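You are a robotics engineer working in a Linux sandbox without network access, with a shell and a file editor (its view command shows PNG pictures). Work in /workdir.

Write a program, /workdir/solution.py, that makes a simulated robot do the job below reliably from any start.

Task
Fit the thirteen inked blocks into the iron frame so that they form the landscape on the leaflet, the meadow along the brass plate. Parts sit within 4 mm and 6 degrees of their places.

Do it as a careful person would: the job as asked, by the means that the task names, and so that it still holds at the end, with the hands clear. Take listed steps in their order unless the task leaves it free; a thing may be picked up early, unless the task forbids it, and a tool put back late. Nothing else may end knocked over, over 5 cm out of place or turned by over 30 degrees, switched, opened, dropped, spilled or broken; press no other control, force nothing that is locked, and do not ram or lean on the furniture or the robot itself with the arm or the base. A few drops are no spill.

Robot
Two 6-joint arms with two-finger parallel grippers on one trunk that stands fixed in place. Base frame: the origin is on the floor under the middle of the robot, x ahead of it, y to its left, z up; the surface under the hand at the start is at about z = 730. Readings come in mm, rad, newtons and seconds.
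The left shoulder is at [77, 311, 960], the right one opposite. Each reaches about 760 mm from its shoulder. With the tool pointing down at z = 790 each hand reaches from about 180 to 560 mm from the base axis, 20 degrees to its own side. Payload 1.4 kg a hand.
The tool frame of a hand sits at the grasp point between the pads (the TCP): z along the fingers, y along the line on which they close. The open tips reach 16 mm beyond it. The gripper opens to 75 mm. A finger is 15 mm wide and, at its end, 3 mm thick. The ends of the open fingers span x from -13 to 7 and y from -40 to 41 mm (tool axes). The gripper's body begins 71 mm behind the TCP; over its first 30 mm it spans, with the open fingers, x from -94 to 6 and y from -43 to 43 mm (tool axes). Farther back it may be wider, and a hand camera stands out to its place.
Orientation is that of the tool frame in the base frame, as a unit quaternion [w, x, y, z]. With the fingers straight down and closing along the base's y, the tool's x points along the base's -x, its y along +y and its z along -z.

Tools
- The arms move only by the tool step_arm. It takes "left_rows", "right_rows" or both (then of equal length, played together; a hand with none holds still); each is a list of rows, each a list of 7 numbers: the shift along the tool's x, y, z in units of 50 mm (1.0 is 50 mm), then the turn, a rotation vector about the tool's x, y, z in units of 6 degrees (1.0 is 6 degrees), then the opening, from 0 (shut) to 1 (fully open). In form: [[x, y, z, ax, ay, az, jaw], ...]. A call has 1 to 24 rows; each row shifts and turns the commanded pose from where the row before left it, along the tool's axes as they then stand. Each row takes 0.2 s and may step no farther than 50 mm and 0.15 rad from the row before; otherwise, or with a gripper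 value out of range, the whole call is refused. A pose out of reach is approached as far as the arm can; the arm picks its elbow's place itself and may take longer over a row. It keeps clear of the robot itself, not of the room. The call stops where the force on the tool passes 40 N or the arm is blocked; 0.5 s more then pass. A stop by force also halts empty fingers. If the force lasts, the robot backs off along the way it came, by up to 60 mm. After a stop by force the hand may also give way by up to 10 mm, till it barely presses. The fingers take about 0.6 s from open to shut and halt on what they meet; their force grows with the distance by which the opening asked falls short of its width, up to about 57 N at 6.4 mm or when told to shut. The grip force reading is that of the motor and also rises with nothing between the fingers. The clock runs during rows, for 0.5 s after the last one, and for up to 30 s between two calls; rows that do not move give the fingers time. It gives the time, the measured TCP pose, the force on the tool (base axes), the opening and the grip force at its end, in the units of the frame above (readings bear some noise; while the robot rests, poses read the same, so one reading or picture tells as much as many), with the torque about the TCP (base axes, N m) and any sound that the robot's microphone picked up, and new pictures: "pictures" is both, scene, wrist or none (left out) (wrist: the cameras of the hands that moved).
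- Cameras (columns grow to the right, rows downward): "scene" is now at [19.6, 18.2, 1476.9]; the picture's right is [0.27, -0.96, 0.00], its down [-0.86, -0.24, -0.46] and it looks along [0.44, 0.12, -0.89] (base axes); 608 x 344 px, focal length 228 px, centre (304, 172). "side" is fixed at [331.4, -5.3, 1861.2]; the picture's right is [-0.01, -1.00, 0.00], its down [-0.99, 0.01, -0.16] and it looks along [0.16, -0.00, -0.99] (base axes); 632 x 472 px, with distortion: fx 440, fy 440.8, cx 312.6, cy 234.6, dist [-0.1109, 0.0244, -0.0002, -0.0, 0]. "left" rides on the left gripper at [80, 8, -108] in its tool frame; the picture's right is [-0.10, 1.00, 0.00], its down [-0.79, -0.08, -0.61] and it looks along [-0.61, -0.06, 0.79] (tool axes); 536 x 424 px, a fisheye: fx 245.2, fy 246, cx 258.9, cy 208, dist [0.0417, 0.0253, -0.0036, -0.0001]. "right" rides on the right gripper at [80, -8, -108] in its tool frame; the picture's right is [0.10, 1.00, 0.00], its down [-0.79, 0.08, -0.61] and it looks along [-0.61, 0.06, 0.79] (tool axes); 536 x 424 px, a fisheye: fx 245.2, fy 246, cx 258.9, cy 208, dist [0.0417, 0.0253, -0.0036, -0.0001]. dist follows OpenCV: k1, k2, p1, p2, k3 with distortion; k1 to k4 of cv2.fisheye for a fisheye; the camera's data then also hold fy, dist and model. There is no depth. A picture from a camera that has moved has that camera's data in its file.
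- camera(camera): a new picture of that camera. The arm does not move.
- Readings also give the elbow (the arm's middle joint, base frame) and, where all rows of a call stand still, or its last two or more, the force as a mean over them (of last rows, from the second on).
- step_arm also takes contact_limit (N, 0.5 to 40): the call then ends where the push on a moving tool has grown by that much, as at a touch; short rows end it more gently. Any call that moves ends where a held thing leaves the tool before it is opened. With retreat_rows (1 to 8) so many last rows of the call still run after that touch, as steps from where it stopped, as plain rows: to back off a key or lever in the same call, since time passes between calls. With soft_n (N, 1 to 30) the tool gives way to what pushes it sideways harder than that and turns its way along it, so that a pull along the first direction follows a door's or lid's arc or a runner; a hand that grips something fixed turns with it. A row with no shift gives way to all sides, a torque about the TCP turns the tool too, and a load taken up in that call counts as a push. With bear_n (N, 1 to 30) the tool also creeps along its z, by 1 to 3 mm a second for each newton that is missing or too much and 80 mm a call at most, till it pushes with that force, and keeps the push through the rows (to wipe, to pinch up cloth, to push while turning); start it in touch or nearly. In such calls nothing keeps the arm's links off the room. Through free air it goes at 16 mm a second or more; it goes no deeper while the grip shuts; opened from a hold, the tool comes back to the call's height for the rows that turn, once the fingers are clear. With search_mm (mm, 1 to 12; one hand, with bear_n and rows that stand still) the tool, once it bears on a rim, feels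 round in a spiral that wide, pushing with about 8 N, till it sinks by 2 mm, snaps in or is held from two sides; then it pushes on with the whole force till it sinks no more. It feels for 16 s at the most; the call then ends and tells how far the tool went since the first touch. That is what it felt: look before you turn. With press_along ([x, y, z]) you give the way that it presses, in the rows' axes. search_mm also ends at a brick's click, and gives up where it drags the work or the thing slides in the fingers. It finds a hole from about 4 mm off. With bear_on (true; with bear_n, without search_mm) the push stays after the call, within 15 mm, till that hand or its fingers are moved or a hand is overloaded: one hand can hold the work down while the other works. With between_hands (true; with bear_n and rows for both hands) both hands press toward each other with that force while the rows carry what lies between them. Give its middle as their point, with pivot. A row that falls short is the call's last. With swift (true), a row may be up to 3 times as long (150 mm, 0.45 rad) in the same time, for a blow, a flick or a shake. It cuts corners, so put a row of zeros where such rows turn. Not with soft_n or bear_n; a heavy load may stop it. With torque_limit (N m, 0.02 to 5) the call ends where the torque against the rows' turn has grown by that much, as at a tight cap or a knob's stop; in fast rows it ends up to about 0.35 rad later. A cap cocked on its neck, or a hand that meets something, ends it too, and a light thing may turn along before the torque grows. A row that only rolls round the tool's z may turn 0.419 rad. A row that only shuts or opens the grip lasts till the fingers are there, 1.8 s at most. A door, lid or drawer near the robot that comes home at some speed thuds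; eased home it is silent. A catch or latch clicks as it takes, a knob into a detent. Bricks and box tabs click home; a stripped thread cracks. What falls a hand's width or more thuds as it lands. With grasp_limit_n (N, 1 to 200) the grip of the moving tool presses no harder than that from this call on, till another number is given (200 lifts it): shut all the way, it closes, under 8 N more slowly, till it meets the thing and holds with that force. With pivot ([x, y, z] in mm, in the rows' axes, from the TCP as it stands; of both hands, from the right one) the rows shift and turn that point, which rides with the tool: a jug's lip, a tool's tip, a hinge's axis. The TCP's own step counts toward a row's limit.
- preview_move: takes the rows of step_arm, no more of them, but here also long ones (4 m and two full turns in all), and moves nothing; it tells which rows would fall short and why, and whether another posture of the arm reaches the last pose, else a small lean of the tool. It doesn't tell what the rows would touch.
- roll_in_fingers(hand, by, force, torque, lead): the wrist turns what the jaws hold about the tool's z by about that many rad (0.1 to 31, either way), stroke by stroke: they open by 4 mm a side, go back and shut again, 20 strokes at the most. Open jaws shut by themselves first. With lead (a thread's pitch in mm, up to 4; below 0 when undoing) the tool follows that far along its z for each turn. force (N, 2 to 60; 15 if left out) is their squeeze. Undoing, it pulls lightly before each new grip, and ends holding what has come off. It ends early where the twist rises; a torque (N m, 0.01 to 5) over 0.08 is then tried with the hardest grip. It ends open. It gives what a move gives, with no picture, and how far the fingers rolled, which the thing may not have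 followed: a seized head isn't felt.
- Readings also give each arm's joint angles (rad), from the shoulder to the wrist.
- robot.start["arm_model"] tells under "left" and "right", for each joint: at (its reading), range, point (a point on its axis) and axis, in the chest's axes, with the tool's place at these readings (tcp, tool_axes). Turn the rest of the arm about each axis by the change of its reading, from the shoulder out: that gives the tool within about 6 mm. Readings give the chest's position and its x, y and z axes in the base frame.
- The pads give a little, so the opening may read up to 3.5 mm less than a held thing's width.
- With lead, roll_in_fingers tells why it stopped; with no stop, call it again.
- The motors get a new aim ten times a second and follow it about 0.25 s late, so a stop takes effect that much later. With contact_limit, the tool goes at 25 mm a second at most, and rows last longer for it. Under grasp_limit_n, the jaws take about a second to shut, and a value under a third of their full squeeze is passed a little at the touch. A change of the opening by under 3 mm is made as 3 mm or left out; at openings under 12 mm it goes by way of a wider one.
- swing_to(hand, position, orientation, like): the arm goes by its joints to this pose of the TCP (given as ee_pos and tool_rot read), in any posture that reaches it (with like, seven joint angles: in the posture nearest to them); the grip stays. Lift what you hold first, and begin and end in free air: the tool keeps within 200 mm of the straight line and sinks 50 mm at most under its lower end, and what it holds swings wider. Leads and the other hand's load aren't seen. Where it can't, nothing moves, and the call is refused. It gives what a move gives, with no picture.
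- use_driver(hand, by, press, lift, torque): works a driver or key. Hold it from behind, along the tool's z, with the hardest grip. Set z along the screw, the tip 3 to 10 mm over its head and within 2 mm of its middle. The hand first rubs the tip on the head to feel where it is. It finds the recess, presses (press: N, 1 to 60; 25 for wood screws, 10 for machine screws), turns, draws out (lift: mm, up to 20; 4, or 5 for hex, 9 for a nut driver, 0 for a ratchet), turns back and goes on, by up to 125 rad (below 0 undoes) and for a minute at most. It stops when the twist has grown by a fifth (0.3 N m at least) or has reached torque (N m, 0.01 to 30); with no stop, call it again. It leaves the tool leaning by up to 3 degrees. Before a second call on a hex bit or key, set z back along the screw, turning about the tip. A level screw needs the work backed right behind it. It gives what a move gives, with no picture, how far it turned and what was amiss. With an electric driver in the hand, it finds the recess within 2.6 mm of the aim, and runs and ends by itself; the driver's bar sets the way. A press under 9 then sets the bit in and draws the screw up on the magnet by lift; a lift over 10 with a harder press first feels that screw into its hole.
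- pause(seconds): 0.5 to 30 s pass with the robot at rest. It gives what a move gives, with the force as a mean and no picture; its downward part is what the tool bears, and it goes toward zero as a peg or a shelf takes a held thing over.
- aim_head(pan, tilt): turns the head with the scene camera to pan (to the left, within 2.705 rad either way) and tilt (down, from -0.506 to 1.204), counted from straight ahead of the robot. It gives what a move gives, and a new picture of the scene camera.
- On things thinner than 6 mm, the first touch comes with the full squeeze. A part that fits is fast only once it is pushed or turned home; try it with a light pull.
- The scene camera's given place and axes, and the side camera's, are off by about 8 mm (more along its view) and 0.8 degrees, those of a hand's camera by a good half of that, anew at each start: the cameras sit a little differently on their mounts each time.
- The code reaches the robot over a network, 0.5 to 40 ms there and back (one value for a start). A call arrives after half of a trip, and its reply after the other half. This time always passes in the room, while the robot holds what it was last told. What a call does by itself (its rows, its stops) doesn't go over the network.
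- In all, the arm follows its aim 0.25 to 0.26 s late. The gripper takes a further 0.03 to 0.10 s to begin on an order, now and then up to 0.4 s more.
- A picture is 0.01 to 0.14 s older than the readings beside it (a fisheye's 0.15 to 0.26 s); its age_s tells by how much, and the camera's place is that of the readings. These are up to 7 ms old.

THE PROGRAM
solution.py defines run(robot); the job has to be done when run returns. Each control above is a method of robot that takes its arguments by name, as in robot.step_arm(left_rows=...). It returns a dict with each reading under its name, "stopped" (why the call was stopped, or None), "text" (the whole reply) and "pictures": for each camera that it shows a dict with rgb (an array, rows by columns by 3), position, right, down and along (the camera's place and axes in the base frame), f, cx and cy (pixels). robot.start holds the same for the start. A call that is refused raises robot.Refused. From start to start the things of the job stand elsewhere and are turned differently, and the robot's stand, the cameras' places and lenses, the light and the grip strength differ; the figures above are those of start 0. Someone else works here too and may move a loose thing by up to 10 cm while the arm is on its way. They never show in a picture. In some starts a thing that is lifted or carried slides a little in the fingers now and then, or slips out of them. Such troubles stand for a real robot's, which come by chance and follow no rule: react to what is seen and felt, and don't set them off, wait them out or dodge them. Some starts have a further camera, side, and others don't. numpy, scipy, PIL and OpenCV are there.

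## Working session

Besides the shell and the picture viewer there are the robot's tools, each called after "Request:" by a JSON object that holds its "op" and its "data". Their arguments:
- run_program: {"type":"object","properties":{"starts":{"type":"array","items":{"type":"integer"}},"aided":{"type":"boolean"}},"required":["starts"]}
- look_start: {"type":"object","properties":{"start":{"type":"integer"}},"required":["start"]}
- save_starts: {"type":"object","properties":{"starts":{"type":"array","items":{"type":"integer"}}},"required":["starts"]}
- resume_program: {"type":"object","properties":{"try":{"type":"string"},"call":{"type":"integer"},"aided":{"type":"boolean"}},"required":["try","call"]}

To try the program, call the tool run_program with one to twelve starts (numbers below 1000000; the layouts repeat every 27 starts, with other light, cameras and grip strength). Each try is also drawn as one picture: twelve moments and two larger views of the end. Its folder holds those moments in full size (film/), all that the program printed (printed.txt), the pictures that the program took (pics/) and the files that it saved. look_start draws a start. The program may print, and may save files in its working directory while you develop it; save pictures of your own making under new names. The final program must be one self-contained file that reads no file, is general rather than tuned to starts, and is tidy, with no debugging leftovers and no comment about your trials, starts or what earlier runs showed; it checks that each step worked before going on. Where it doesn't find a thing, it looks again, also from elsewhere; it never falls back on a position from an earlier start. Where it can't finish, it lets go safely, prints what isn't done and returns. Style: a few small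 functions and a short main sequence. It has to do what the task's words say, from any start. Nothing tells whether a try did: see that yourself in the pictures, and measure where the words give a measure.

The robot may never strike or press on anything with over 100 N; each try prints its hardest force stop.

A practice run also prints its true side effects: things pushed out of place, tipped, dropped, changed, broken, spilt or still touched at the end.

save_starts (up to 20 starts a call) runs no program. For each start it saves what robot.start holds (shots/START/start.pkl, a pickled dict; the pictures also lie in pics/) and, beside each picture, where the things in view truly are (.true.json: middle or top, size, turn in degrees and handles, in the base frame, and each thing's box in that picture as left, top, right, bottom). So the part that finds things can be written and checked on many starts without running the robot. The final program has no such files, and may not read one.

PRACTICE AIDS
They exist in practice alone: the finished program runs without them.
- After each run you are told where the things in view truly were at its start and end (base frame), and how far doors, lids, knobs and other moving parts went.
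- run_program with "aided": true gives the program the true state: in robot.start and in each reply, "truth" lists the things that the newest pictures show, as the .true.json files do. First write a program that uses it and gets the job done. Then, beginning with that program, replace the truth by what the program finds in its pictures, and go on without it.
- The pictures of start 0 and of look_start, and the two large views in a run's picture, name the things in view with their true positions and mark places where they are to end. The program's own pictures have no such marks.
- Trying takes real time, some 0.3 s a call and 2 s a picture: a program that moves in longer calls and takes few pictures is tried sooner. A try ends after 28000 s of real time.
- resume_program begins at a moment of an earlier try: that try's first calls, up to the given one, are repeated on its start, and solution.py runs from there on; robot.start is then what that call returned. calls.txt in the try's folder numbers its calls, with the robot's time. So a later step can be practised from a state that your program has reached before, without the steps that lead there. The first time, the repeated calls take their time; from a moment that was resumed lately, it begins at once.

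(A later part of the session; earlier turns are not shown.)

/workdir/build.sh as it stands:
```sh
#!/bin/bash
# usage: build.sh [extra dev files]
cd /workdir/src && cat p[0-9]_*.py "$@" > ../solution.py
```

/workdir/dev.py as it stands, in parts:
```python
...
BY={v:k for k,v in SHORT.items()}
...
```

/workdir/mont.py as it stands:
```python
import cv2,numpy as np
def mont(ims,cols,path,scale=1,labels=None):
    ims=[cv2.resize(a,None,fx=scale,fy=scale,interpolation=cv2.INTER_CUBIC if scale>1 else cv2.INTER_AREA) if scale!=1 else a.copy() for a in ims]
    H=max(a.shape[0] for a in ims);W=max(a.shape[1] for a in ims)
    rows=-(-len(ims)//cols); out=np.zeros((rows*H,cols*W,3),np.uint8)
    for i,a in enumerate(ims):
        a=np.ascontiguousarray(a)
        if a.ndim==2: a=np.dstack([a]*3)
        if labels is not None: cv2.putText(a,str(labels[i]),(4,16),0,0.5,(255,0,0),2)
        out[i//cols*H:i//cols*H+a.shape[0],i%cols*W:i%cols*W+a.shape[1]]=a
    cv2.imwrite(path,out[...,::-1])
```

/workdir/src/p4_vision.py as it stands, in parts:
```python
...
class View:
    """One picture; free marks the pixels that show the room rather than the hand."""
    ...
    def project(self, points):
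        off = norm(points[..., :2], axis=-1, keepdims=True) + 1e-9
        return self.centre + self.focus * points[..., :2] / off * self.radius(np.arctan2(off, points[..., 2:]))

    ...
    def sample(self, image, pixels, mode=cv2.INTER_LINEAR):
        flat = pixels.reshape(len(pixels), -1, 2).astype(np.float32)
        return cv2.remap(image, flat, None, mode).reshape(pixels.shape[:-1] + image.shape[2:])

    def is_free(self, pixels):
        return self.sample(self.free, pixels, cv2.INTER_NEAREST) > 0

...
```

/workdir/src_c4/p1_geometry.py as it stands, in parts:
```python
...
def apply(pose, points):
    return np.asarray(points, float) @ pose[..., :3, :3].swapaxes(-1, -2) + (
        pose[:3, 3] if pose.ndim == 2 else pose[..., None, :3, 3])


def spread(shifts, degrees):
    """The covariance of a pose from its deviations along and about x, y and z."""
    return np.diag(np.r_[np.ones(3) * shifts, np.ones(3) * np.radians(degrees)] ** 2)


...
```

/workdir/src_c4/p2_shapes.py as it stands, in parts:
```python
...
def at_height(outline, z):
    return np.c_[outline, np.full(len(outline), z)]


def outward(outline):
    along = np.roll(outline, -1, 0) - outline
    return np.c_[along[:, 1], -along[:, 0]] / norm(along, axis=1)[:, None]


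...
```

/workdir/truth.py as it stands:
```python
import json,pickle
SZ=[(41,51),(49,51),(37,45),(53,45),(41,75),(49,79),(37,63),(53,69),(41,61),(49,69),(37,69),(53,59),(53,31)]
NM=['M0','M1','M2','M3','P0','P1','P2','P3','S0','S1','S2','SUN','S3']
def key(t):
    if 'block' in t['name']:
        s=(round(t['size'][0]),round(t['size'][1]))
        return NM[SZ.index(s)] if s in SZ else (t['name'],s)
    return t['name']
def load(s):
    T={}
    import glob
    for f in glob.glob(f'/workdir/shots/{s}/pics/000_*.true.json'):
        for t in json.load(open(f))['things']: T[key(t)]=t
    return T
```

Request:
{"op": "run_program", "data": {"starts": [58,60,63,69,75,77], "aided": true}}

```text
start 58: the program crashed; ended at 307 s after 208 calls; force stops 0; side effects: none; picture: runs/018_start58/film.png
truly, at the start (base frame, mm): iron frame middle [472.0, 0.0, 746.0], turned -90.0 degrees; meadow block middle [363.0, -358.0, 747.0], turned -47.0 degrees; mountain block middle [377.0, -164.0, 749.0], turned -44.0 degrees; sky block middle [549.0, 185.0, 749.0], turned -73.0 degrees; meadow block middle [639.0, -363.0, 749.0], turned 83.0 degrees; mountain block middle [299.0, 123.0, 741.0], turned 152.0 degrees; sky block middle [516.0, -235.0, 749.0], turned -112.0 degrees; meadow block middle [394.0, -266.0, 749.0], turned 134.0 degrees; mountain block middle [634.0, 220.0, 749.0], turned -152.0 degrees; sky block middle [534.0, -382.0, 749.0], turned 20.0 degrees; meadow block middle [370.0, 352.0, 748.0], turned -11.0 degrees; mountain block middle [547.0, 317.0, 749.0], turned -136.0 degrees; sun block middle [363.0, 221.0, 747.0], turned -97.0 degrees; sky block middle [625.0, 46.0, 749.0], turned 107.0 degrees; gray project board middle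 [540.0, 0.0, 734.0], turned -90.0 degrees
truly, at the end (base frame, mm): iron frame middle [472.0, 0.0, 746.0], turned -90.0 degrees; meadow block middle [363.0, -358.0, 747.0], turned -47.0 degrees; mountain block middle [377.0, -164.0, 749.0], turned -44.0 degrees; sky block middle [549.0, 185.0, 749.0], turned -73.0 degrees; meadow block middle [279.0, 45.0, 756.0], turned -134.0 degrees; mountain block middle [299.0, 123.0, 741.0], turned 152.0 degrees; sky block middle [516.0, -235.0, 749.0], turned -112.0 degrees; meadow block middle [420.0, -19.0, 754.0], turned -91.0 degrees; mountain block middle [634.0, 220.0, 749.0], turned -152.0 degrees; sky block middle [534.0, -382.0, 749.0], turned 20.0 degrees; meadow block middle [420.0, -66.0, 754.0], turned -90.0 degrees; mountain block middle [547.0, 317.0, 749.0], turned -136.0 degrees; sun block middle [363.0, 221.0, 747.0], turned -97.0 degrees; sky block middle [625.0, 46.0, 749.0], turned 107.0 degrees; yellow t-shirt middle [531.0, 497.0, 763.0], its own corners (two of the hem, then the upper outer ends) [[578.0, 480.0, 731.0], [513.0, 485.0, 731.0], [446.0, 480.0, 731.0], [595.0, 535.0, 731.0]], the middle of its top edge [488.0, 494.0, 770.0], 18% lying open; fern tea towel middle [860.0, 489.0, 752.0], its own corners [[791.0, 397.0, 737.0], [933.0, 506.0, 735.0], [917.0, 485.0, 799.0], [750.0, 523.0, 731.0]], 22% lying open
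Setback: dropped on purpose.
Setback: dropped on purpose.
real 265 63
Traceback (most recent call last):
  File "solution.py", line 1331, in run
    try: _run(robot)
         ~~~~^^^^^^^
  File "solution.py", line 1258, in run
    persist(scene, lambda: advance(scene, block), lambda: block in FRAME.blocks, 12)
    ~~~~~~~^^^^^^^^^^^^^^^^^^^^^^^^^^^^^^^^^^^^^^^^^^^^^^^^^^^^^^^^^^^^^^^^^^^^^^^^^
  File "solution.py", line 1218, in persist
    step()
    ~~~~^^
  File "solution.py", line 1258, in <lambda>
    persist(scene, lambda: advance(scene, block), lambda: block in FRAME.blocks, 12)
                           ~~~~~~~^^^^^^^^^^^^^^
  File "solution.py", line 1323, in advance
    _advance(scene,block)
    ~~~~~~~~^^^^^^^^^^^^^
  File "solution.py", line 1169, in advance
    return search(scene, block)
  File "solution.py", line 1368, in search
    try: _search(scene,block)
         ~~~~~~~^^^^^^^^^^^^^
  File "solution.py", line 895, in search
    view = look_at(scene, arm, spot, aside=aside)
  File "solution.py", line 1365, in la
    t=TRUE[SHORT[block]]; note('LOST',SHORT[block],t['centre'],t.get('tilt',0)); raise RuntimeError('lost')
                                                                                 ^^^^^^^^^^^^^^^^^^^^^^^^^^
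RuntimeError: lost

start 60: the program crashed; ended at 246 s after 171 calls; force stops 0; side effects: none; picture: runs/018_start60/film.png
truly, at the start (base frame, mm): iron frame middle [472.0, -50.0, 746.0], turned -90.0 degrees; meadow block middle [422.0, -394.0, 749.0], turned -6.0 degrees; mountain block middle [422.0, -218.0, 749.0], turned -94.0 degrees; sky block middle [623.0, -88.0, 749.0], turned -90.0 degrees; meadow block middle [612.0, -285.0, 749.0], turned 117.0 degrees; mountain block middle [422.0, 118.0, 749.0], turned -92.0 degrees; sky block middle [632.0, -442.0, 747.0], turned -52.0 degrees; meadow block middle [313.0, -355.0, 741.0], turned -1.0 degrees; mountain block middle [638.0, 241.0, 749.0], turned -30.0 degrees; sky block middle [528.0, -394.0, 749.0], turned -89.0 degrees; meadow block middle [420.0, 251.0, 749.0], turned -43.0 degrees; mountain block middle [528.0, 206.0, 749.0], turned -95.0 degrees; sun block middle [289.0, 23.0, 741.0], turned 177.0 degrees; sky block middle [564.0, -202.0, 749.0], turned -129.0 degrees; yellow t-shirt middle [531.0, 447.0, 763.0], its own corners (two of the hem, then the upper outer ends) [[578.0, 430.0, 731.0], [513.0, 435.0, 731.0], [446.0, 430.0, 731.0], [595.0, 485.0, 731.0]], the middle of its top edge [488.0, 444.0, 770.0], 18% lying open; gray project board middle [540.0, -50.0, 734.0], turned -90.0 degrees
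truly, at the end (base frame, mm): iron frame middle [472.0, -50.0, 746.0], turned -90.0 degrees; meadow block middle [422.0, -394.0, 749.0], turned -6.0 degrees; mountain block middle [422.0, -218.0, 749.0], turned -94.0 degrees; sky block middle [623.0, -88.0, 749.0], turned -90.0 degrees; meadow block middle [483.0, -103.0, 760.0], turned -69.0 degrees; mountain block middle [422.0, 118.0, 749.0], turned -92.0 degrees; sky block middle [632.0, -442.0, 747.0], turned -52.0 degrees; meadow block middle [420.0, -70.0, 754.0], turned -90.0 degrees; mountain block middle [638.0, 241.0, 749.0], turned -30.0 degrees; sky block middle [528.0, -394.0, 749.0], turned -89.0 degrees; meadow block middle [420.0, -116.0, 754.0], turned -90.0 degrees; mountain block middle [528.0, 206.0, 749.0], turned -95.0 degrees; sun block middle [289.0, 23.0, 741.0], turned 177.0 degrees; sky block middle [564.0, -202.0, 749.0], turned -129.0 degrees; yellow t-shirt middle [531.0, 447.0, 763.0], its own corners (two of the hem, then the upper outer ends) [[578.0, 430.0, 731.0], [513.0, 435.0, 731.0], [446.0, 430.0, 731.0], [595.0, 485.0, 731.0]], the middle of its top edge [488.0, 444.0, 770.0], 18% lying open; gray project board middle [540.0, -50.0, 734.0], turned -90.0 degrees
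Setback: dropped on purpose.
real 211 57
Traceback (most recent call last):
  File "solution.py", line 1331, in run
    try: _run(robot)
         ~~~~^^^^^^^
  File "solution.py", line 1258, in run
    persist(scene, lambda: advance(scene, block), lambda: block in FRAME.blocks, 12)
    ~~~~~~~^^^^^^^^^^^^^^^^^^^^^^^^^^^^^^^^^^^^^^^^^^^^^^^^^^^^^^^^^^^^^^^^^^^^^^^^^
  File "solution.py", line 1218, in persist
    step()
    ~~~~^^
  File "solution.py", line 1258, in <lambda>
    persist(scene, lambda: advance(scene, block), lambda: block in FRAME.blocks, 12)
                           ~~~~~~~^^^^^^^^^^^^^^
  File "solution.py", line 1323, in advance
    _advance(scene,block)
    ~~~~~~~~^^^^^^^^^^^^^
  File "solution.py", line 1169, in advance
    return search(scene, block)
  File "solution.py", line 1368, in search
    try: _search(scene,block)
         ~~~~~~~^^^^^^^^^^^^^
  File "solution.py", line 895, in search
    view = look_at(scene, arm, spot, aside=aside)
  File "solution.py", line 1365, in la
    t=TRUE[SHORT[block]]; note('LOST',SHORT[block],t['centre'],t.get('tilt',0)); raise RuntimeError('lost')
                                                                                 ^^^^^^^^^^^^^^^^^^^^^^^^^^
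RuntimeError: lost

start 63: the program crashed; ended at 449 s after 322 calls; force stops 0; side effects: none; picture: runs/018_start63/film.png
truly, at the start (base frame, mm): iron frame middle [472.0, 100.0, 746.0], turned -90.0 degrees; meadow block middle [418.0, -272.0, 749.0], turned 62.0 degrees; mountain block middle [303.0, -92.0, 741.0], turned 75.0 degrees; sky block middle [528.0, 268.0, 749.0], turned -92.0 degrees; meadow block middle [525.0, -224.0, 749.0], turned -167.0 degrees; mountain block middle [305.0, 135.0, 741.0], turned 123.0 degrees; sky block middle [629.0, -134.0, 749.0], turned 166.0 degrees; meadow block middle [422.0, -156.0, 749.0], turned -4.0 degrees; mountain block middle [535.0, 472.0, 749.0], turned 103.0 degrees; sky block middle [624.0, -288.0, 747.0], turned -98.0 degrees; meadow block middle [392.0, 449.0, 749.0], turned -105.0 degrees; mountain block middle [528.0, 356.0, 749.0], turned -95.0 degrees; sun block middle [422.0, 356.0, 749.0], turned -85.0 degrees; sky block middle [643.0, 26.0, 749.0], turned 90.0 degrees; gray project board middle [540.0, 100.0, 734.0], turned -90.0 degrees
truly, at the end (base frame, mm): iron frame middle [472.0, 100.0, 746.0], turned -90.0 degrees; meadow block middle [423.0, 169.0, 754.0], turned -90.0 degrees; mountain block middle [303.0, -92.0, 741.0], turned 75.0 degrees; sky block middle [528.0, 268.0, 749.0], turned -92.0 degrees; meadow block middle [423.0, 123.0, 754.0], turned -90.0 degrees; mountain block middle [325.0, 71.0, 741.0], turned 43.0 degrees; sky block middle [629.0, -134.0, 749.0], turned 166.0 degrees; meadow block middle [419.0, 79.0, 754.0], turned -90.0 degrees; mountain block middle [464.0, 81.0, 754.0], turned -91.0 degrees; sky block middle [624.0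, -289.0, 747.0], turned -97.0 degrees; meadow block middle [419.0, 34.0, 754.0], turned -90.0 degrees; mountain block middle [461.0, 34.0, 754.0], turned -90.0 degrees; sun block middle [422.0, 356.0, 749.0], turned -85.0 degrees; sky block middle [643.0, 26.0, 749.0], turned 90.0 degrees; gray project board middle [540.0, 100.0, 734.0], turned -90.0 degrees; linocut leaflet middle [852.0, 82.0, 863.0], turned -91.0 degrees
Setback: dropped on purpose.
Setback: dropped on purpose.
real 525 98
Traceback (most recent call last):
  File "solution.py", line 1331, in run
    try: _run(robot)
         ~~~~^^^^^^^
  File "solution.py", line 1258, in run
    persist(scene, lambda: advance(scene, block), lambda: block in FRAME.blocks, 12)
    ~~~~~~~^^^^^^^^^^^^^^^^^^^^^^^^^^^^^^^^^^^^^^^^^^^^^^^^^^^^^^^^^^^^^^^^^^^^^^^^^
  File "solution.py", line 1218, in persist
    step()
    ~~~~^^
  File "solution.py", line 1258, in <lambda>
    persist(scene, lambda: advance(scene, block), lambda: block in FRAME.blocks, 12)
                           ~~~~~~~^^^^^^^^^^^^^^
  File "solution.py", line 1323, in advance
    _advance(scene,block)
    ~~~~~~~~^^^^^^^^^^^^^
  File "solution.py", line 1169, in advance
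    return search(scene, block)
  File "solution.py", line 1368, in search
    try: _search(scene,block)
         ~~~~~~~^^^^^^^^^^^^^
  File "solution.py", line 895, in search
    view = look_at(scene, arm, spot, aside=aside)
  File "solution.py", line 1365, in la
    t=TRUE[SHORT[block]]; note('LOST',SHORT[block],t['centre'],t.get('tilt',0)); raise RuntimeError('lost')
                                                                                 ^^^^^^^^^^^^^^^^^^^^^^^^^^
RuntimeError: lost

start 69: the program crashed; ended at 206 s after 131 calls; force stops 0; side effects: none; picture: runs/018_start69/film.png
truly, at the start (base frame, mm): iron frame middle [421.0, -3.0, 746.0], turned 179.0 degrees; meadow block middle [311.0, -214.0, 741.0], turned 1.0 degrees; mountain block middle [472.0, -168.0, 749.0], turned -94.0 degrees; sky block middle [635.0, -86.0, 749.0], turned -104.0 degrees; meadow block middle [579.0, -222.0, 749.0], turned 71.0 degrees; mountain block middle [361.0, 223.0, 741.0], turned 18.0 degrees; sky block middle [691.0, -374.0, 749.0], turned 71.0 degrees; meadow block middle [320.0, -296.0, 741.0], turned 113.0 degrees; mountain block middle [578.0, 344.0, 749.0], turned -95.0 degrees; sky block middle [578.0, -359.0, 749.0], turned -23.0 degrees; meadow block middle [332.0, 362.0, 741.0], turned 95.0 degrees; mountain block middle [578.0, 256.0, 749.0], turned -95.0 degrees; sun block middle [472.0, 256.0, 749.0], turned -85.0 degrees; sky block middle [699.0, -205.0, 749.0], turned 106.0 degrees; yellow t-shirt middle [581.0, 497.0, 763.0], its own corners (two of the hem, then the upper outer ends) [[628.0, 480.0, 731.0], [563.0, 485.0, 731.0], [496.0, 480.0, 731.0], [645.0, 535.0, 731.0]], the middle of its top edge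 [538.0, 494.0, 770.0], 18% lying open; gray project board middle [590.0, 0.0, 734.0], turned -90.0 degrees
truly, at the end (base frame, mm): iron frame middle [421.0, -3.0, 746.0], turned 179.0 degrees; meadow block middle [311.0, -214.0, 741.0], turned 1.0 degrees; mountain block middle [472.0, -169.0, 749.0], turned -93.0 degrees; sky block middle [635.0, -86.0, 749.0], turned -104.0 degrees; meadow block middle [579.0, -222.0, 749.0], turned 71.0 degrees; mountain block middle [361.0, 223.0, 741.0], turned 18.0 degrees; sky block middle [691.0, -374.0, 749.0], turned 71.0 degrees; meadow block middle [440.0, -108.0, 761.0], turned -175.0 degrees; mountain block middle [578.0, 344.0, 749.0], turned -95.0 degrees; sky block middle [578.0, -359.0, 749.0], turned -23.0 degrees; meadow block middle [356.0, 50.0, 749.0], turned 179.0 degrees; mountain block middle [578.0, 256.0, 749.0], turned -95.0 degrees; sun block middle [472.0, 256.0, 749.0], turned -85.0 degrees; sky block middle [699.0, -205.0, 749.0], turned 106.0 degrees; yellow t-shirt middle [581.0, 497.0, 763.0], its own corners (two of the hem, then the upper outer ends) [[628.0, 480.0, 731.0], [563.0, 485.0, 731.0], [496.0, 480.0, 731.0], [645.0, 535.0, 731.0]], the middle of its top edge [538.0, 494.0, 770.0], 18% lying open
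Setback: dropped on purpose.
real 178 44
Traceback (most recent call last):
  File "solution.py", line 1331, in run
    try: _run(robot)
         ~~~~^^^^^^^
  File "solution.py", line 1258, in run
    persist(scene, lambda: advance(scene, block), lambda: block in FRAME.blocks, 12)
    ~~~~~~~^^^^^^^^^^^^^^^^^^^^^^^^^^^^^^^^^^^^^^^^^^^^^^^^^^^^^^^^^^^^^^^^^^^^^^^^^
  File "solution.py", line 1218, in persist
    step()
    ~~~~^^
  File "solution.py", line 1258, in <lambda>
    persist(scene, lambda: advance(scene, block), lambda: block in FRAME.blocks, 12)
                           ~~~~~~~^^^^^^^^^^^^^^
  File "solution.py", line 1323, in advance
    _advance(scene,block)
    ~~~~~~~~^^^^^^^^^^^^^
  File "solution.py", line 1169, in advance
    return search(scene, block)
  File "solution.py", line 1368, in search
    try: _search(scene,block)
         ~~~~~~~^^^^^^^^^^^^^
  File "solution.py", line 895, in search
    view = look_at(scene, arm, spot, aside=aside)
  File "solution.py", line 1365, in la
    t=TRUE[SHORT[block]]; note('LOST',SHORT[block],t['centre'],t.get('tilt',0)); raise RuntimeError('lost')
                                                                                 ^^^^^^^^^^^^^^^^^^^^^^^^^^
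RuntimeError: lost

start 75: the program crashed; ended at 324 s after 225 calls; force stops 0; side effects: none; picture: runs/018_start75/film.png
truly, at the start (base frame, mm): iron frame middle [472.0, 100.0, 746.0], turned -90.0 degrees; meadow block middle [398.0, -267.0, 749.0], turned -5.0 degrees; mountain block middle [422.0, -68.0, 749.0], turned -94.0 degrees; sky block middle [625.0, 117.0, 749.0], turned 93.0 degrees; meadow block middle [501.0, -203.0, 749.0], turned 139.0 degrees; mountain block middle [422.0, 268.0, 749.0], turned -92.0 degrees; sky block middle [647.0, -130.0, 749.0], turned 87.0 degrees; meadow block middle [422.0, -156.0, 749.0], turned -4.0 degrees; mountain block middle [528.0, 444.0, 749.0], turned -95.0 degrees; sky block middle [628.0, -261.0, 749.0], turned -119.0 degrees; meadow block middle [370.0, 427.0, 748.0], turned -167.0 degrees; mountain block middle [528.0, 356.0, 749.0], turned -95.0 degrees; sun block middle [422.0, 356.0, 749.0], turned -85.0 degrees; sky block middle [522.0, -87.0, 749.0], turned 86.0 degrees; gray project board middle [540.0, 100.0, 734.0], turned -90.0 degrees
truly, at the end (base frame, mm): iron frame middle [472.0, 100.0, 746.0], turned -90.0 degrees; meadow block middle [352.0, -1.0, 751.0], turned -142.0 degrees; mountain block middle [422.0, -68.0, 749.0], turned -94.0 degrees; sky block middle [625.0, 117.0, 749.0], turned 93.0 degrees; meadow block middle [423.0, 124.0, 754.0], turned -89.0 degrees; mountain block middle [422.0, 268.0, 749.0], turned -92.0 degrees; sky block middle [647.0, -130.0, 749.0], turned 87.0 degrees; meadow block middle [420.0, 80.0, 754.0], turned -90.0 degrees; mountain block middle [528.0, 444.0, 749.0], turned -95.0 degrees; sky block middle [628.0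, -261.0, 749.0], turned -119.0 degrees; meadow block middle [419.0, 34.0, 754.0], turned -90.0 degrees; mountain block middle [528.0, 356.0, 749.0], turned -95.0 degrees; sun block middle [422.0, 356.0, 749.0], turned -85.0 degrees; sky block middle [522.0, -87.0, 749.0], turned 86.0 degrees; gray project board middle [540.0, 100.0, 734.0], turned -90.0 degrees; linocut leaflet middle [833.0, 175.0, 863.0], turned -89.0 degrees
Setback: dropped on purpose.
Setback: dropped on purpose.
real 286 68
Traceback (most recent call last):
  File "solution.py", line 1331, in run
    try: _run(robot)
         ~~~~^^^^^^^
  File "solution.py", line 1258, in run
    persist(scene, lambda: advance(scene, block), lambda: block in FRAME.blocks, 12)
    ~~~~~~~^^^^^^^^^^^^^^^^^^^^^^^^^^^^^^^^^^^^^^^^^^^^^^^^^^^^^^^^^^^^^^^^^^^^^^^^^
  File "solution.py", line 1218, in persist
    step()
    ~~~~^^
  File "solution.py", line 1258, in <lambda>
    persist(scene, lambda: advance(scene, block), lambda: block in FRAME.blocks, 12)
                           ~~~~~~~^^^^^^^^^^^^^^
  File "solution.py", line 1323, in advance
    _advance(scene,block)
    ~~~~~~~~^^^^^^^^^^^^^
  File "solution.py", line 1169, in advance
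    return search(scene, block)
  File "solution.py", line 1368, in search
    try: _search(scene,block)
         ~~~~~~~^^^^^^^^^^^^^
  File "solution.py", line 895, in search
    view = look_at(scene, arm, spot, aside=aside)
  File "solution.py", line 1365, in la
    t=TRUE[SHORT[block]]; note('LOST',SHORT[block],t['centre'],t.get('tilt',0)); raise RuntimeError('lost')
                                                                                 ^^^^^^^^^^^^^^^^^^^^^^^^^^
RuntimeError: lost

start 77: the program crashed; ended at 365 s after 283 calls; force stops 0; side effects: none; picture: runs/018_start77/film.png
truly, at the start (base frame, mm): iron frame middle [432.0, 97.0, 746.0], turned 1.0 degrees; meadow block middle [294.0, -139.0, 741.0], turned 12.0 degrees; mountain block middle [422.0, -68.0, 749.0], turned -94.0 degrees; sky block middle [605.0, 10.0, 749.0], turned 24.0 degrees; meadow block middle [528.0, -156.0, 749.0], turned 6.0 degrees; mountain block middle [422.0, 268.0, 749.0], turned -92.0 degrees; sky block middle [668.0, -238.0, 749.0], turned 102.0 degrees; meadow block middle [435.0, -253.0, 749.0], turned -173.0 degrees; mountain block middle [539.0, 453.0, 749.0], turned -52.0 degrees; sky block middle [528.0, -244.0, 749.0], turned -89.0 degrees; meadow block middle [298.0, 398.0, 741.0], turned 145.0 degrees; mountain block middle [528.0, 356.0, 749.0], turned -95.0 degrees; sun block middle [422.0, 356.0, 749.0], turned -85.0 degrees; sky block middle [613.0, -119.0, 749.0], turned 83.0 degrees; gray project board middle [540.0, 100.0, 734.0], turned -90.0 degrees
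truly, at the end (base frame, mm): iron frame middle [432.0, 97.0, 746.0], turned 1.0 degrees; meadow block middle [293.0, -37.0, 741.0], turned -109.0 degrees; mountain block middle [413.0, -76.0, 749.0], turned -94.0 degrees; sky block middle [605.0, 10.0, 749.0], turned 24.0 degrees; meadow block middle [410.0, 47.0, 754.0], turned 1.0 degrees; mountain block middle [422.0, 268.0, 749.0], turned -92.0 degrees; sky block middle [668.0, -238.0, 749.0], turned 102.0 degrees; meadow block middle [454.0, 45.0, 754.0], turned 1.0 degrees; mountain block middle [539.0, 453.0, 749.0], turned -52.0 degrees; sky block middle [528.0, -244.0, 749.0], turned -89.0 degrees; meadow block middle [499.0, 46.0, 754.0], turned 1.0 degrees; mountain block middle [528.0, 356.0, 749.0], turned -95.0 degrees; sun block middle [422.0, 356.0, 749.0], turned -85.0 degrees; sky block middle [613.0, -119.0, 749.0], turned 83.0 degrees; gray project board middle [540.0, 100.0, 734.0], turned -90.0 degrees
Setback: the meadow block 4 has moved.
Setback: the fingers do not get round the meadow block 4.
Setback: dropped on purpose.
Setback: dropped on purpose.
real 329 80
Traceback (most recent call last):
  File "solution.py", line 1331, in run
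    try: _run(robot)
         ~~~~^^^^^^^
  File "solution.py", line 1258, in run
    persist(scene, lambda: advance(scene, block), lambda: block in FRAME.blocks, 12)
    ~~~~~~~^^^^^^^^^^^^^^^^^^^^^^^^^^^^^^^^^^^^^^^^^^^^^^^^^^^^^^^^^^^^^^^^^^^^^^^^^
  File "solution.py", line 1218, in persist
    step()
    ~~~~^^
  File "solution.py", line 1258, in <lambda>
    persist(scene, lambda: advance(scene, block), lambda: block in FRAME.blocks, 12)
                           ~~~~~~~^^^^^^^^^^^^^^
  File "solution.py", line 1323, in advance
    _advance(scene,block)
    ~~~~~~~~^^^^^^^^^^^^^
  File "solution.py", line 1169, in advance
    return search(scene, block)
  File "solution.py", line 1368, in search
    try: _search(scene,block)
         ~~~~~~~^^^^^^^^^^^^^
  File "solution.py", line 895, in search
    view = look_at(scene, arm, spot, aside=aside)
  File "solution.py", line 1365, in la
    t=TRUE[SHORT[block]]; note('LOST',SHORT[block],t['centre'],t.get('tilt',0)); raise RuntimeError('lost')
                                                                                 ^^^^^^^^^^^^^^^^^^^^^^^^^^
RuntimeError: lost
```

```bash
cd /workdir && grep -E 'FAULT|FOUND|LOST' runs/018_start*/notes.txt | cut -c9-150; cat > v3.py <<'E'
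from dev import *
ims=[]
for a in sys.argv[1:]:
    run,k=a.split(':'); L=pickle.load(open(f'runs/{run}/log.pkl','rb')); ims.append(L[int(k)]['pic']['rgb'][:330])
mont(ims,3,'v/a.png',labels=sys.argv[1:])
E
./build.sh; python v3.py $(for s in 58 60 63 69 75 77; do echo 018_start$s:$(grep 'FAULT drop' runs/018_start$s/notes.txt | tail -1 | awk '{print $NF}'); done)
```

```text
_start58/notes.txt:FAULT drop M2 16 21 36
_start58/notes.txt:FOUND M2 1 [474.0, -130.0, 749.0] 0 [110.6  54.7  -4.7   0.   18. ]
_start58/notes.txt:FAULT drop M1 15 21 53
_start58/notes.txt:LOST M1 [279.0, 45.0, 756.0] 90
_start60/notes.txt:FAULT drop M1 22 25 47
_start60/notes.txt:LOST M1 [483.0, -103.0, 760.0] 90
_start63/notes.txt:FAULT drop M2 10 21 30
_start63/notes.txt:FOUND M2 1 [429.0, -93.0, 749.0] 0 [175.3  11.9  -4.7   0.   86. ]
_start63/notes.txt:FAULT drop P1 19 33 88
_start63/notes.txt:LOST P1 [325.0, 71.0, 741.0] 180
_start69/notes.txt:FAULT drop M2 10 16 34
_start69/notes.txt:LOST M2 [440.0, -108.0, 761.0] 90
_start75/notes.txt:FAULT drop M1 17 21 42
_start75/notes.txt:FOUND M1 1 [354.0, 87.0, 753.0] 34 [ 35.2 -68.3  -0.7  34.  -15. ]
_start75/notes.txt:FAULT drop M0 9 14 58
_start75/notes.txt:LOST M0 [352.0, -1.0, 751.0] 90
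_start77/notes.txt:FAULT drop M1 7 10 56
_start77/notes.txt:FOUND M1 1 [469.0, -33.0, 749.0] 0 [ 58.6 -81.   -4.7   0.   10. ]
_start77/notes.txt:FAULT drop M0 7 10 70
_start77/notes.txt:LOST M0 [293.0, -37.0, 741.0] 180
```

View /workdir/v/a.png

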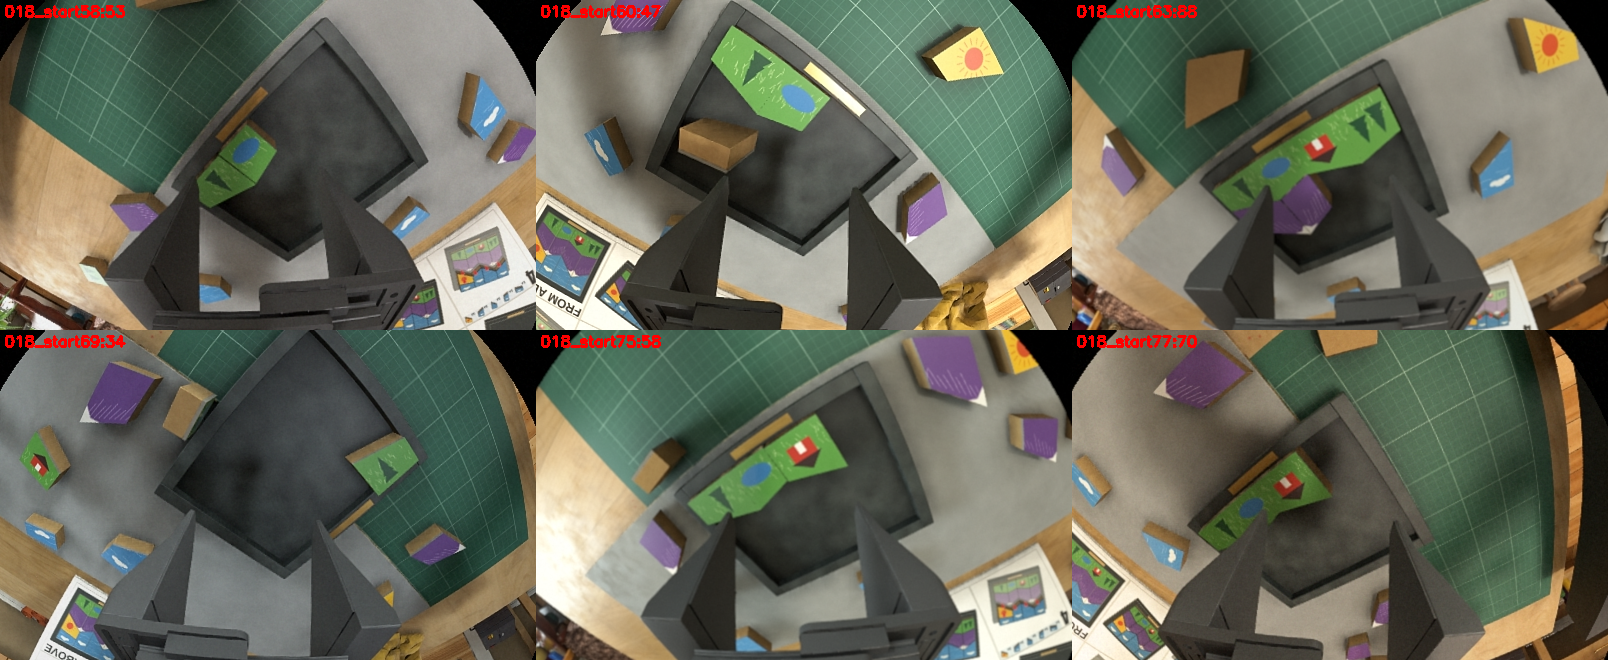

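```bash
cd /workdir && cat > d10.py <<'E'
from dev import *
H=[]
for run in sorted(glob.glob('runs/01[678]_start*')):
    L=pickle.load(open(run+'/log.pkl','rb'))
    for side in 'left','right':
        h=[]
        for e in L[::3]:
            if e['side']!=side: continue
            v=View(e['pic']); v.free=np.unpackbits(e['free'])[:v.free.size].reshape(v.free.shape); hsv=cv2.cvtColor(v.rgb/255,cv2.COLOR_RGB2HSV)
            for n,ex,d,o,p,m,sh in e['tracks']:
                if n=='F' or m<.85 or np.allclose(d,spread([3,3,4],[6,6,3])): continue
                b=BY[n]; mid=(b.outline+np.roll(b.outline,-1,0))/2; P=apply(p,at_height(mid,-11)); N=at_height(outward(b.outline),0)@p[:3,:3].T
                ok=(-(N*P).sum(1)/norm(P,axis=1)>.3); u=v.project(P)[None]; ok&=v.is_free(u)[0]
                h+=list(v.sample(hsv,u,cv2.INTER_NEAREST)[0][ok])
        if len(h)>3: print(run[5:],side[0],len(h),np.percentile(h,[5,50,95],axis=0).T.ravel())
E
python d10.py
```

```text
016_start0 l 7 [ 32.49  35.36 100.76   0.47   0.49   0.57   0.38   0.5    0.78]
016_start0 r 6 [40.43 40.79 84.49  0.43  0.44  0.5   0.42  0.73  0.84]
016_start22 l 8 [ 30.44  34.59 216.69   0.42   0.55   0.58   0.4    0.49   0.57]
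016_start22 r 7 [35.07 36.26 37.29  0.43  0.49  0.5   0.27  0.51  0.61]
016_start45 l 5 [30.02 36.89 84.29  0.48  0.58  0.6   0.35  0.39  0.71]
016_start45 r 4 [37.16 37.34 39.67  0.46  0.49  0.5   0.62  0.72  0.91]
016_start46 l 8 [ 34.57  35.48 197.63   0.43   0.53   0.54   0.37   0.54   0.72]
016_start46 r 4 [33.18 34.65 40.16  0.5   0.53  0.78  0.53  0.56  0.63]
017_start55 l 7 [36.15 37.65 38.81  0.49  0.52  0.63  0.14  0.37  0.48]
017_start55 r 7 [31.41 32.99 33.83  0.54  0.55  0.61  0.33  0.6   0.69]
017_start57 l 6 [38.73 39.2  89.41  0.46  0.48  0.59  0.33  0.58  0.64]
017_start59 l 4 [30.73 32.48 33.53  0.6   0.62  0.65  0.28  0.31  0.33]
017_start59 r 6 [ 32.09  35.38 224.     0.43   0.53   0.59   0.2    0.46   0.56]
017_start62 r 10 [ 34.38  38.38 170.59   0.45   0.49   0.7    0.29   0.41   0.61]
017_start65 l 13 [34.56 37.73 58.84  0.46  0.49  0.54  0.44  0.56  0.73]
017_start68 l 6 [ 34.09  36.64 237.22   0.42   0.51   0.59   0.32   0.45   0.62]
017_start68 r 6 [ 33.    34.34 226.3    0.32   0.52   0.53   0.53   0.61   0.62]
018_start63 l 6 [36.16 37.7  39.79  0.5   0.52  0.67  0.2   0.54  0.61]
```

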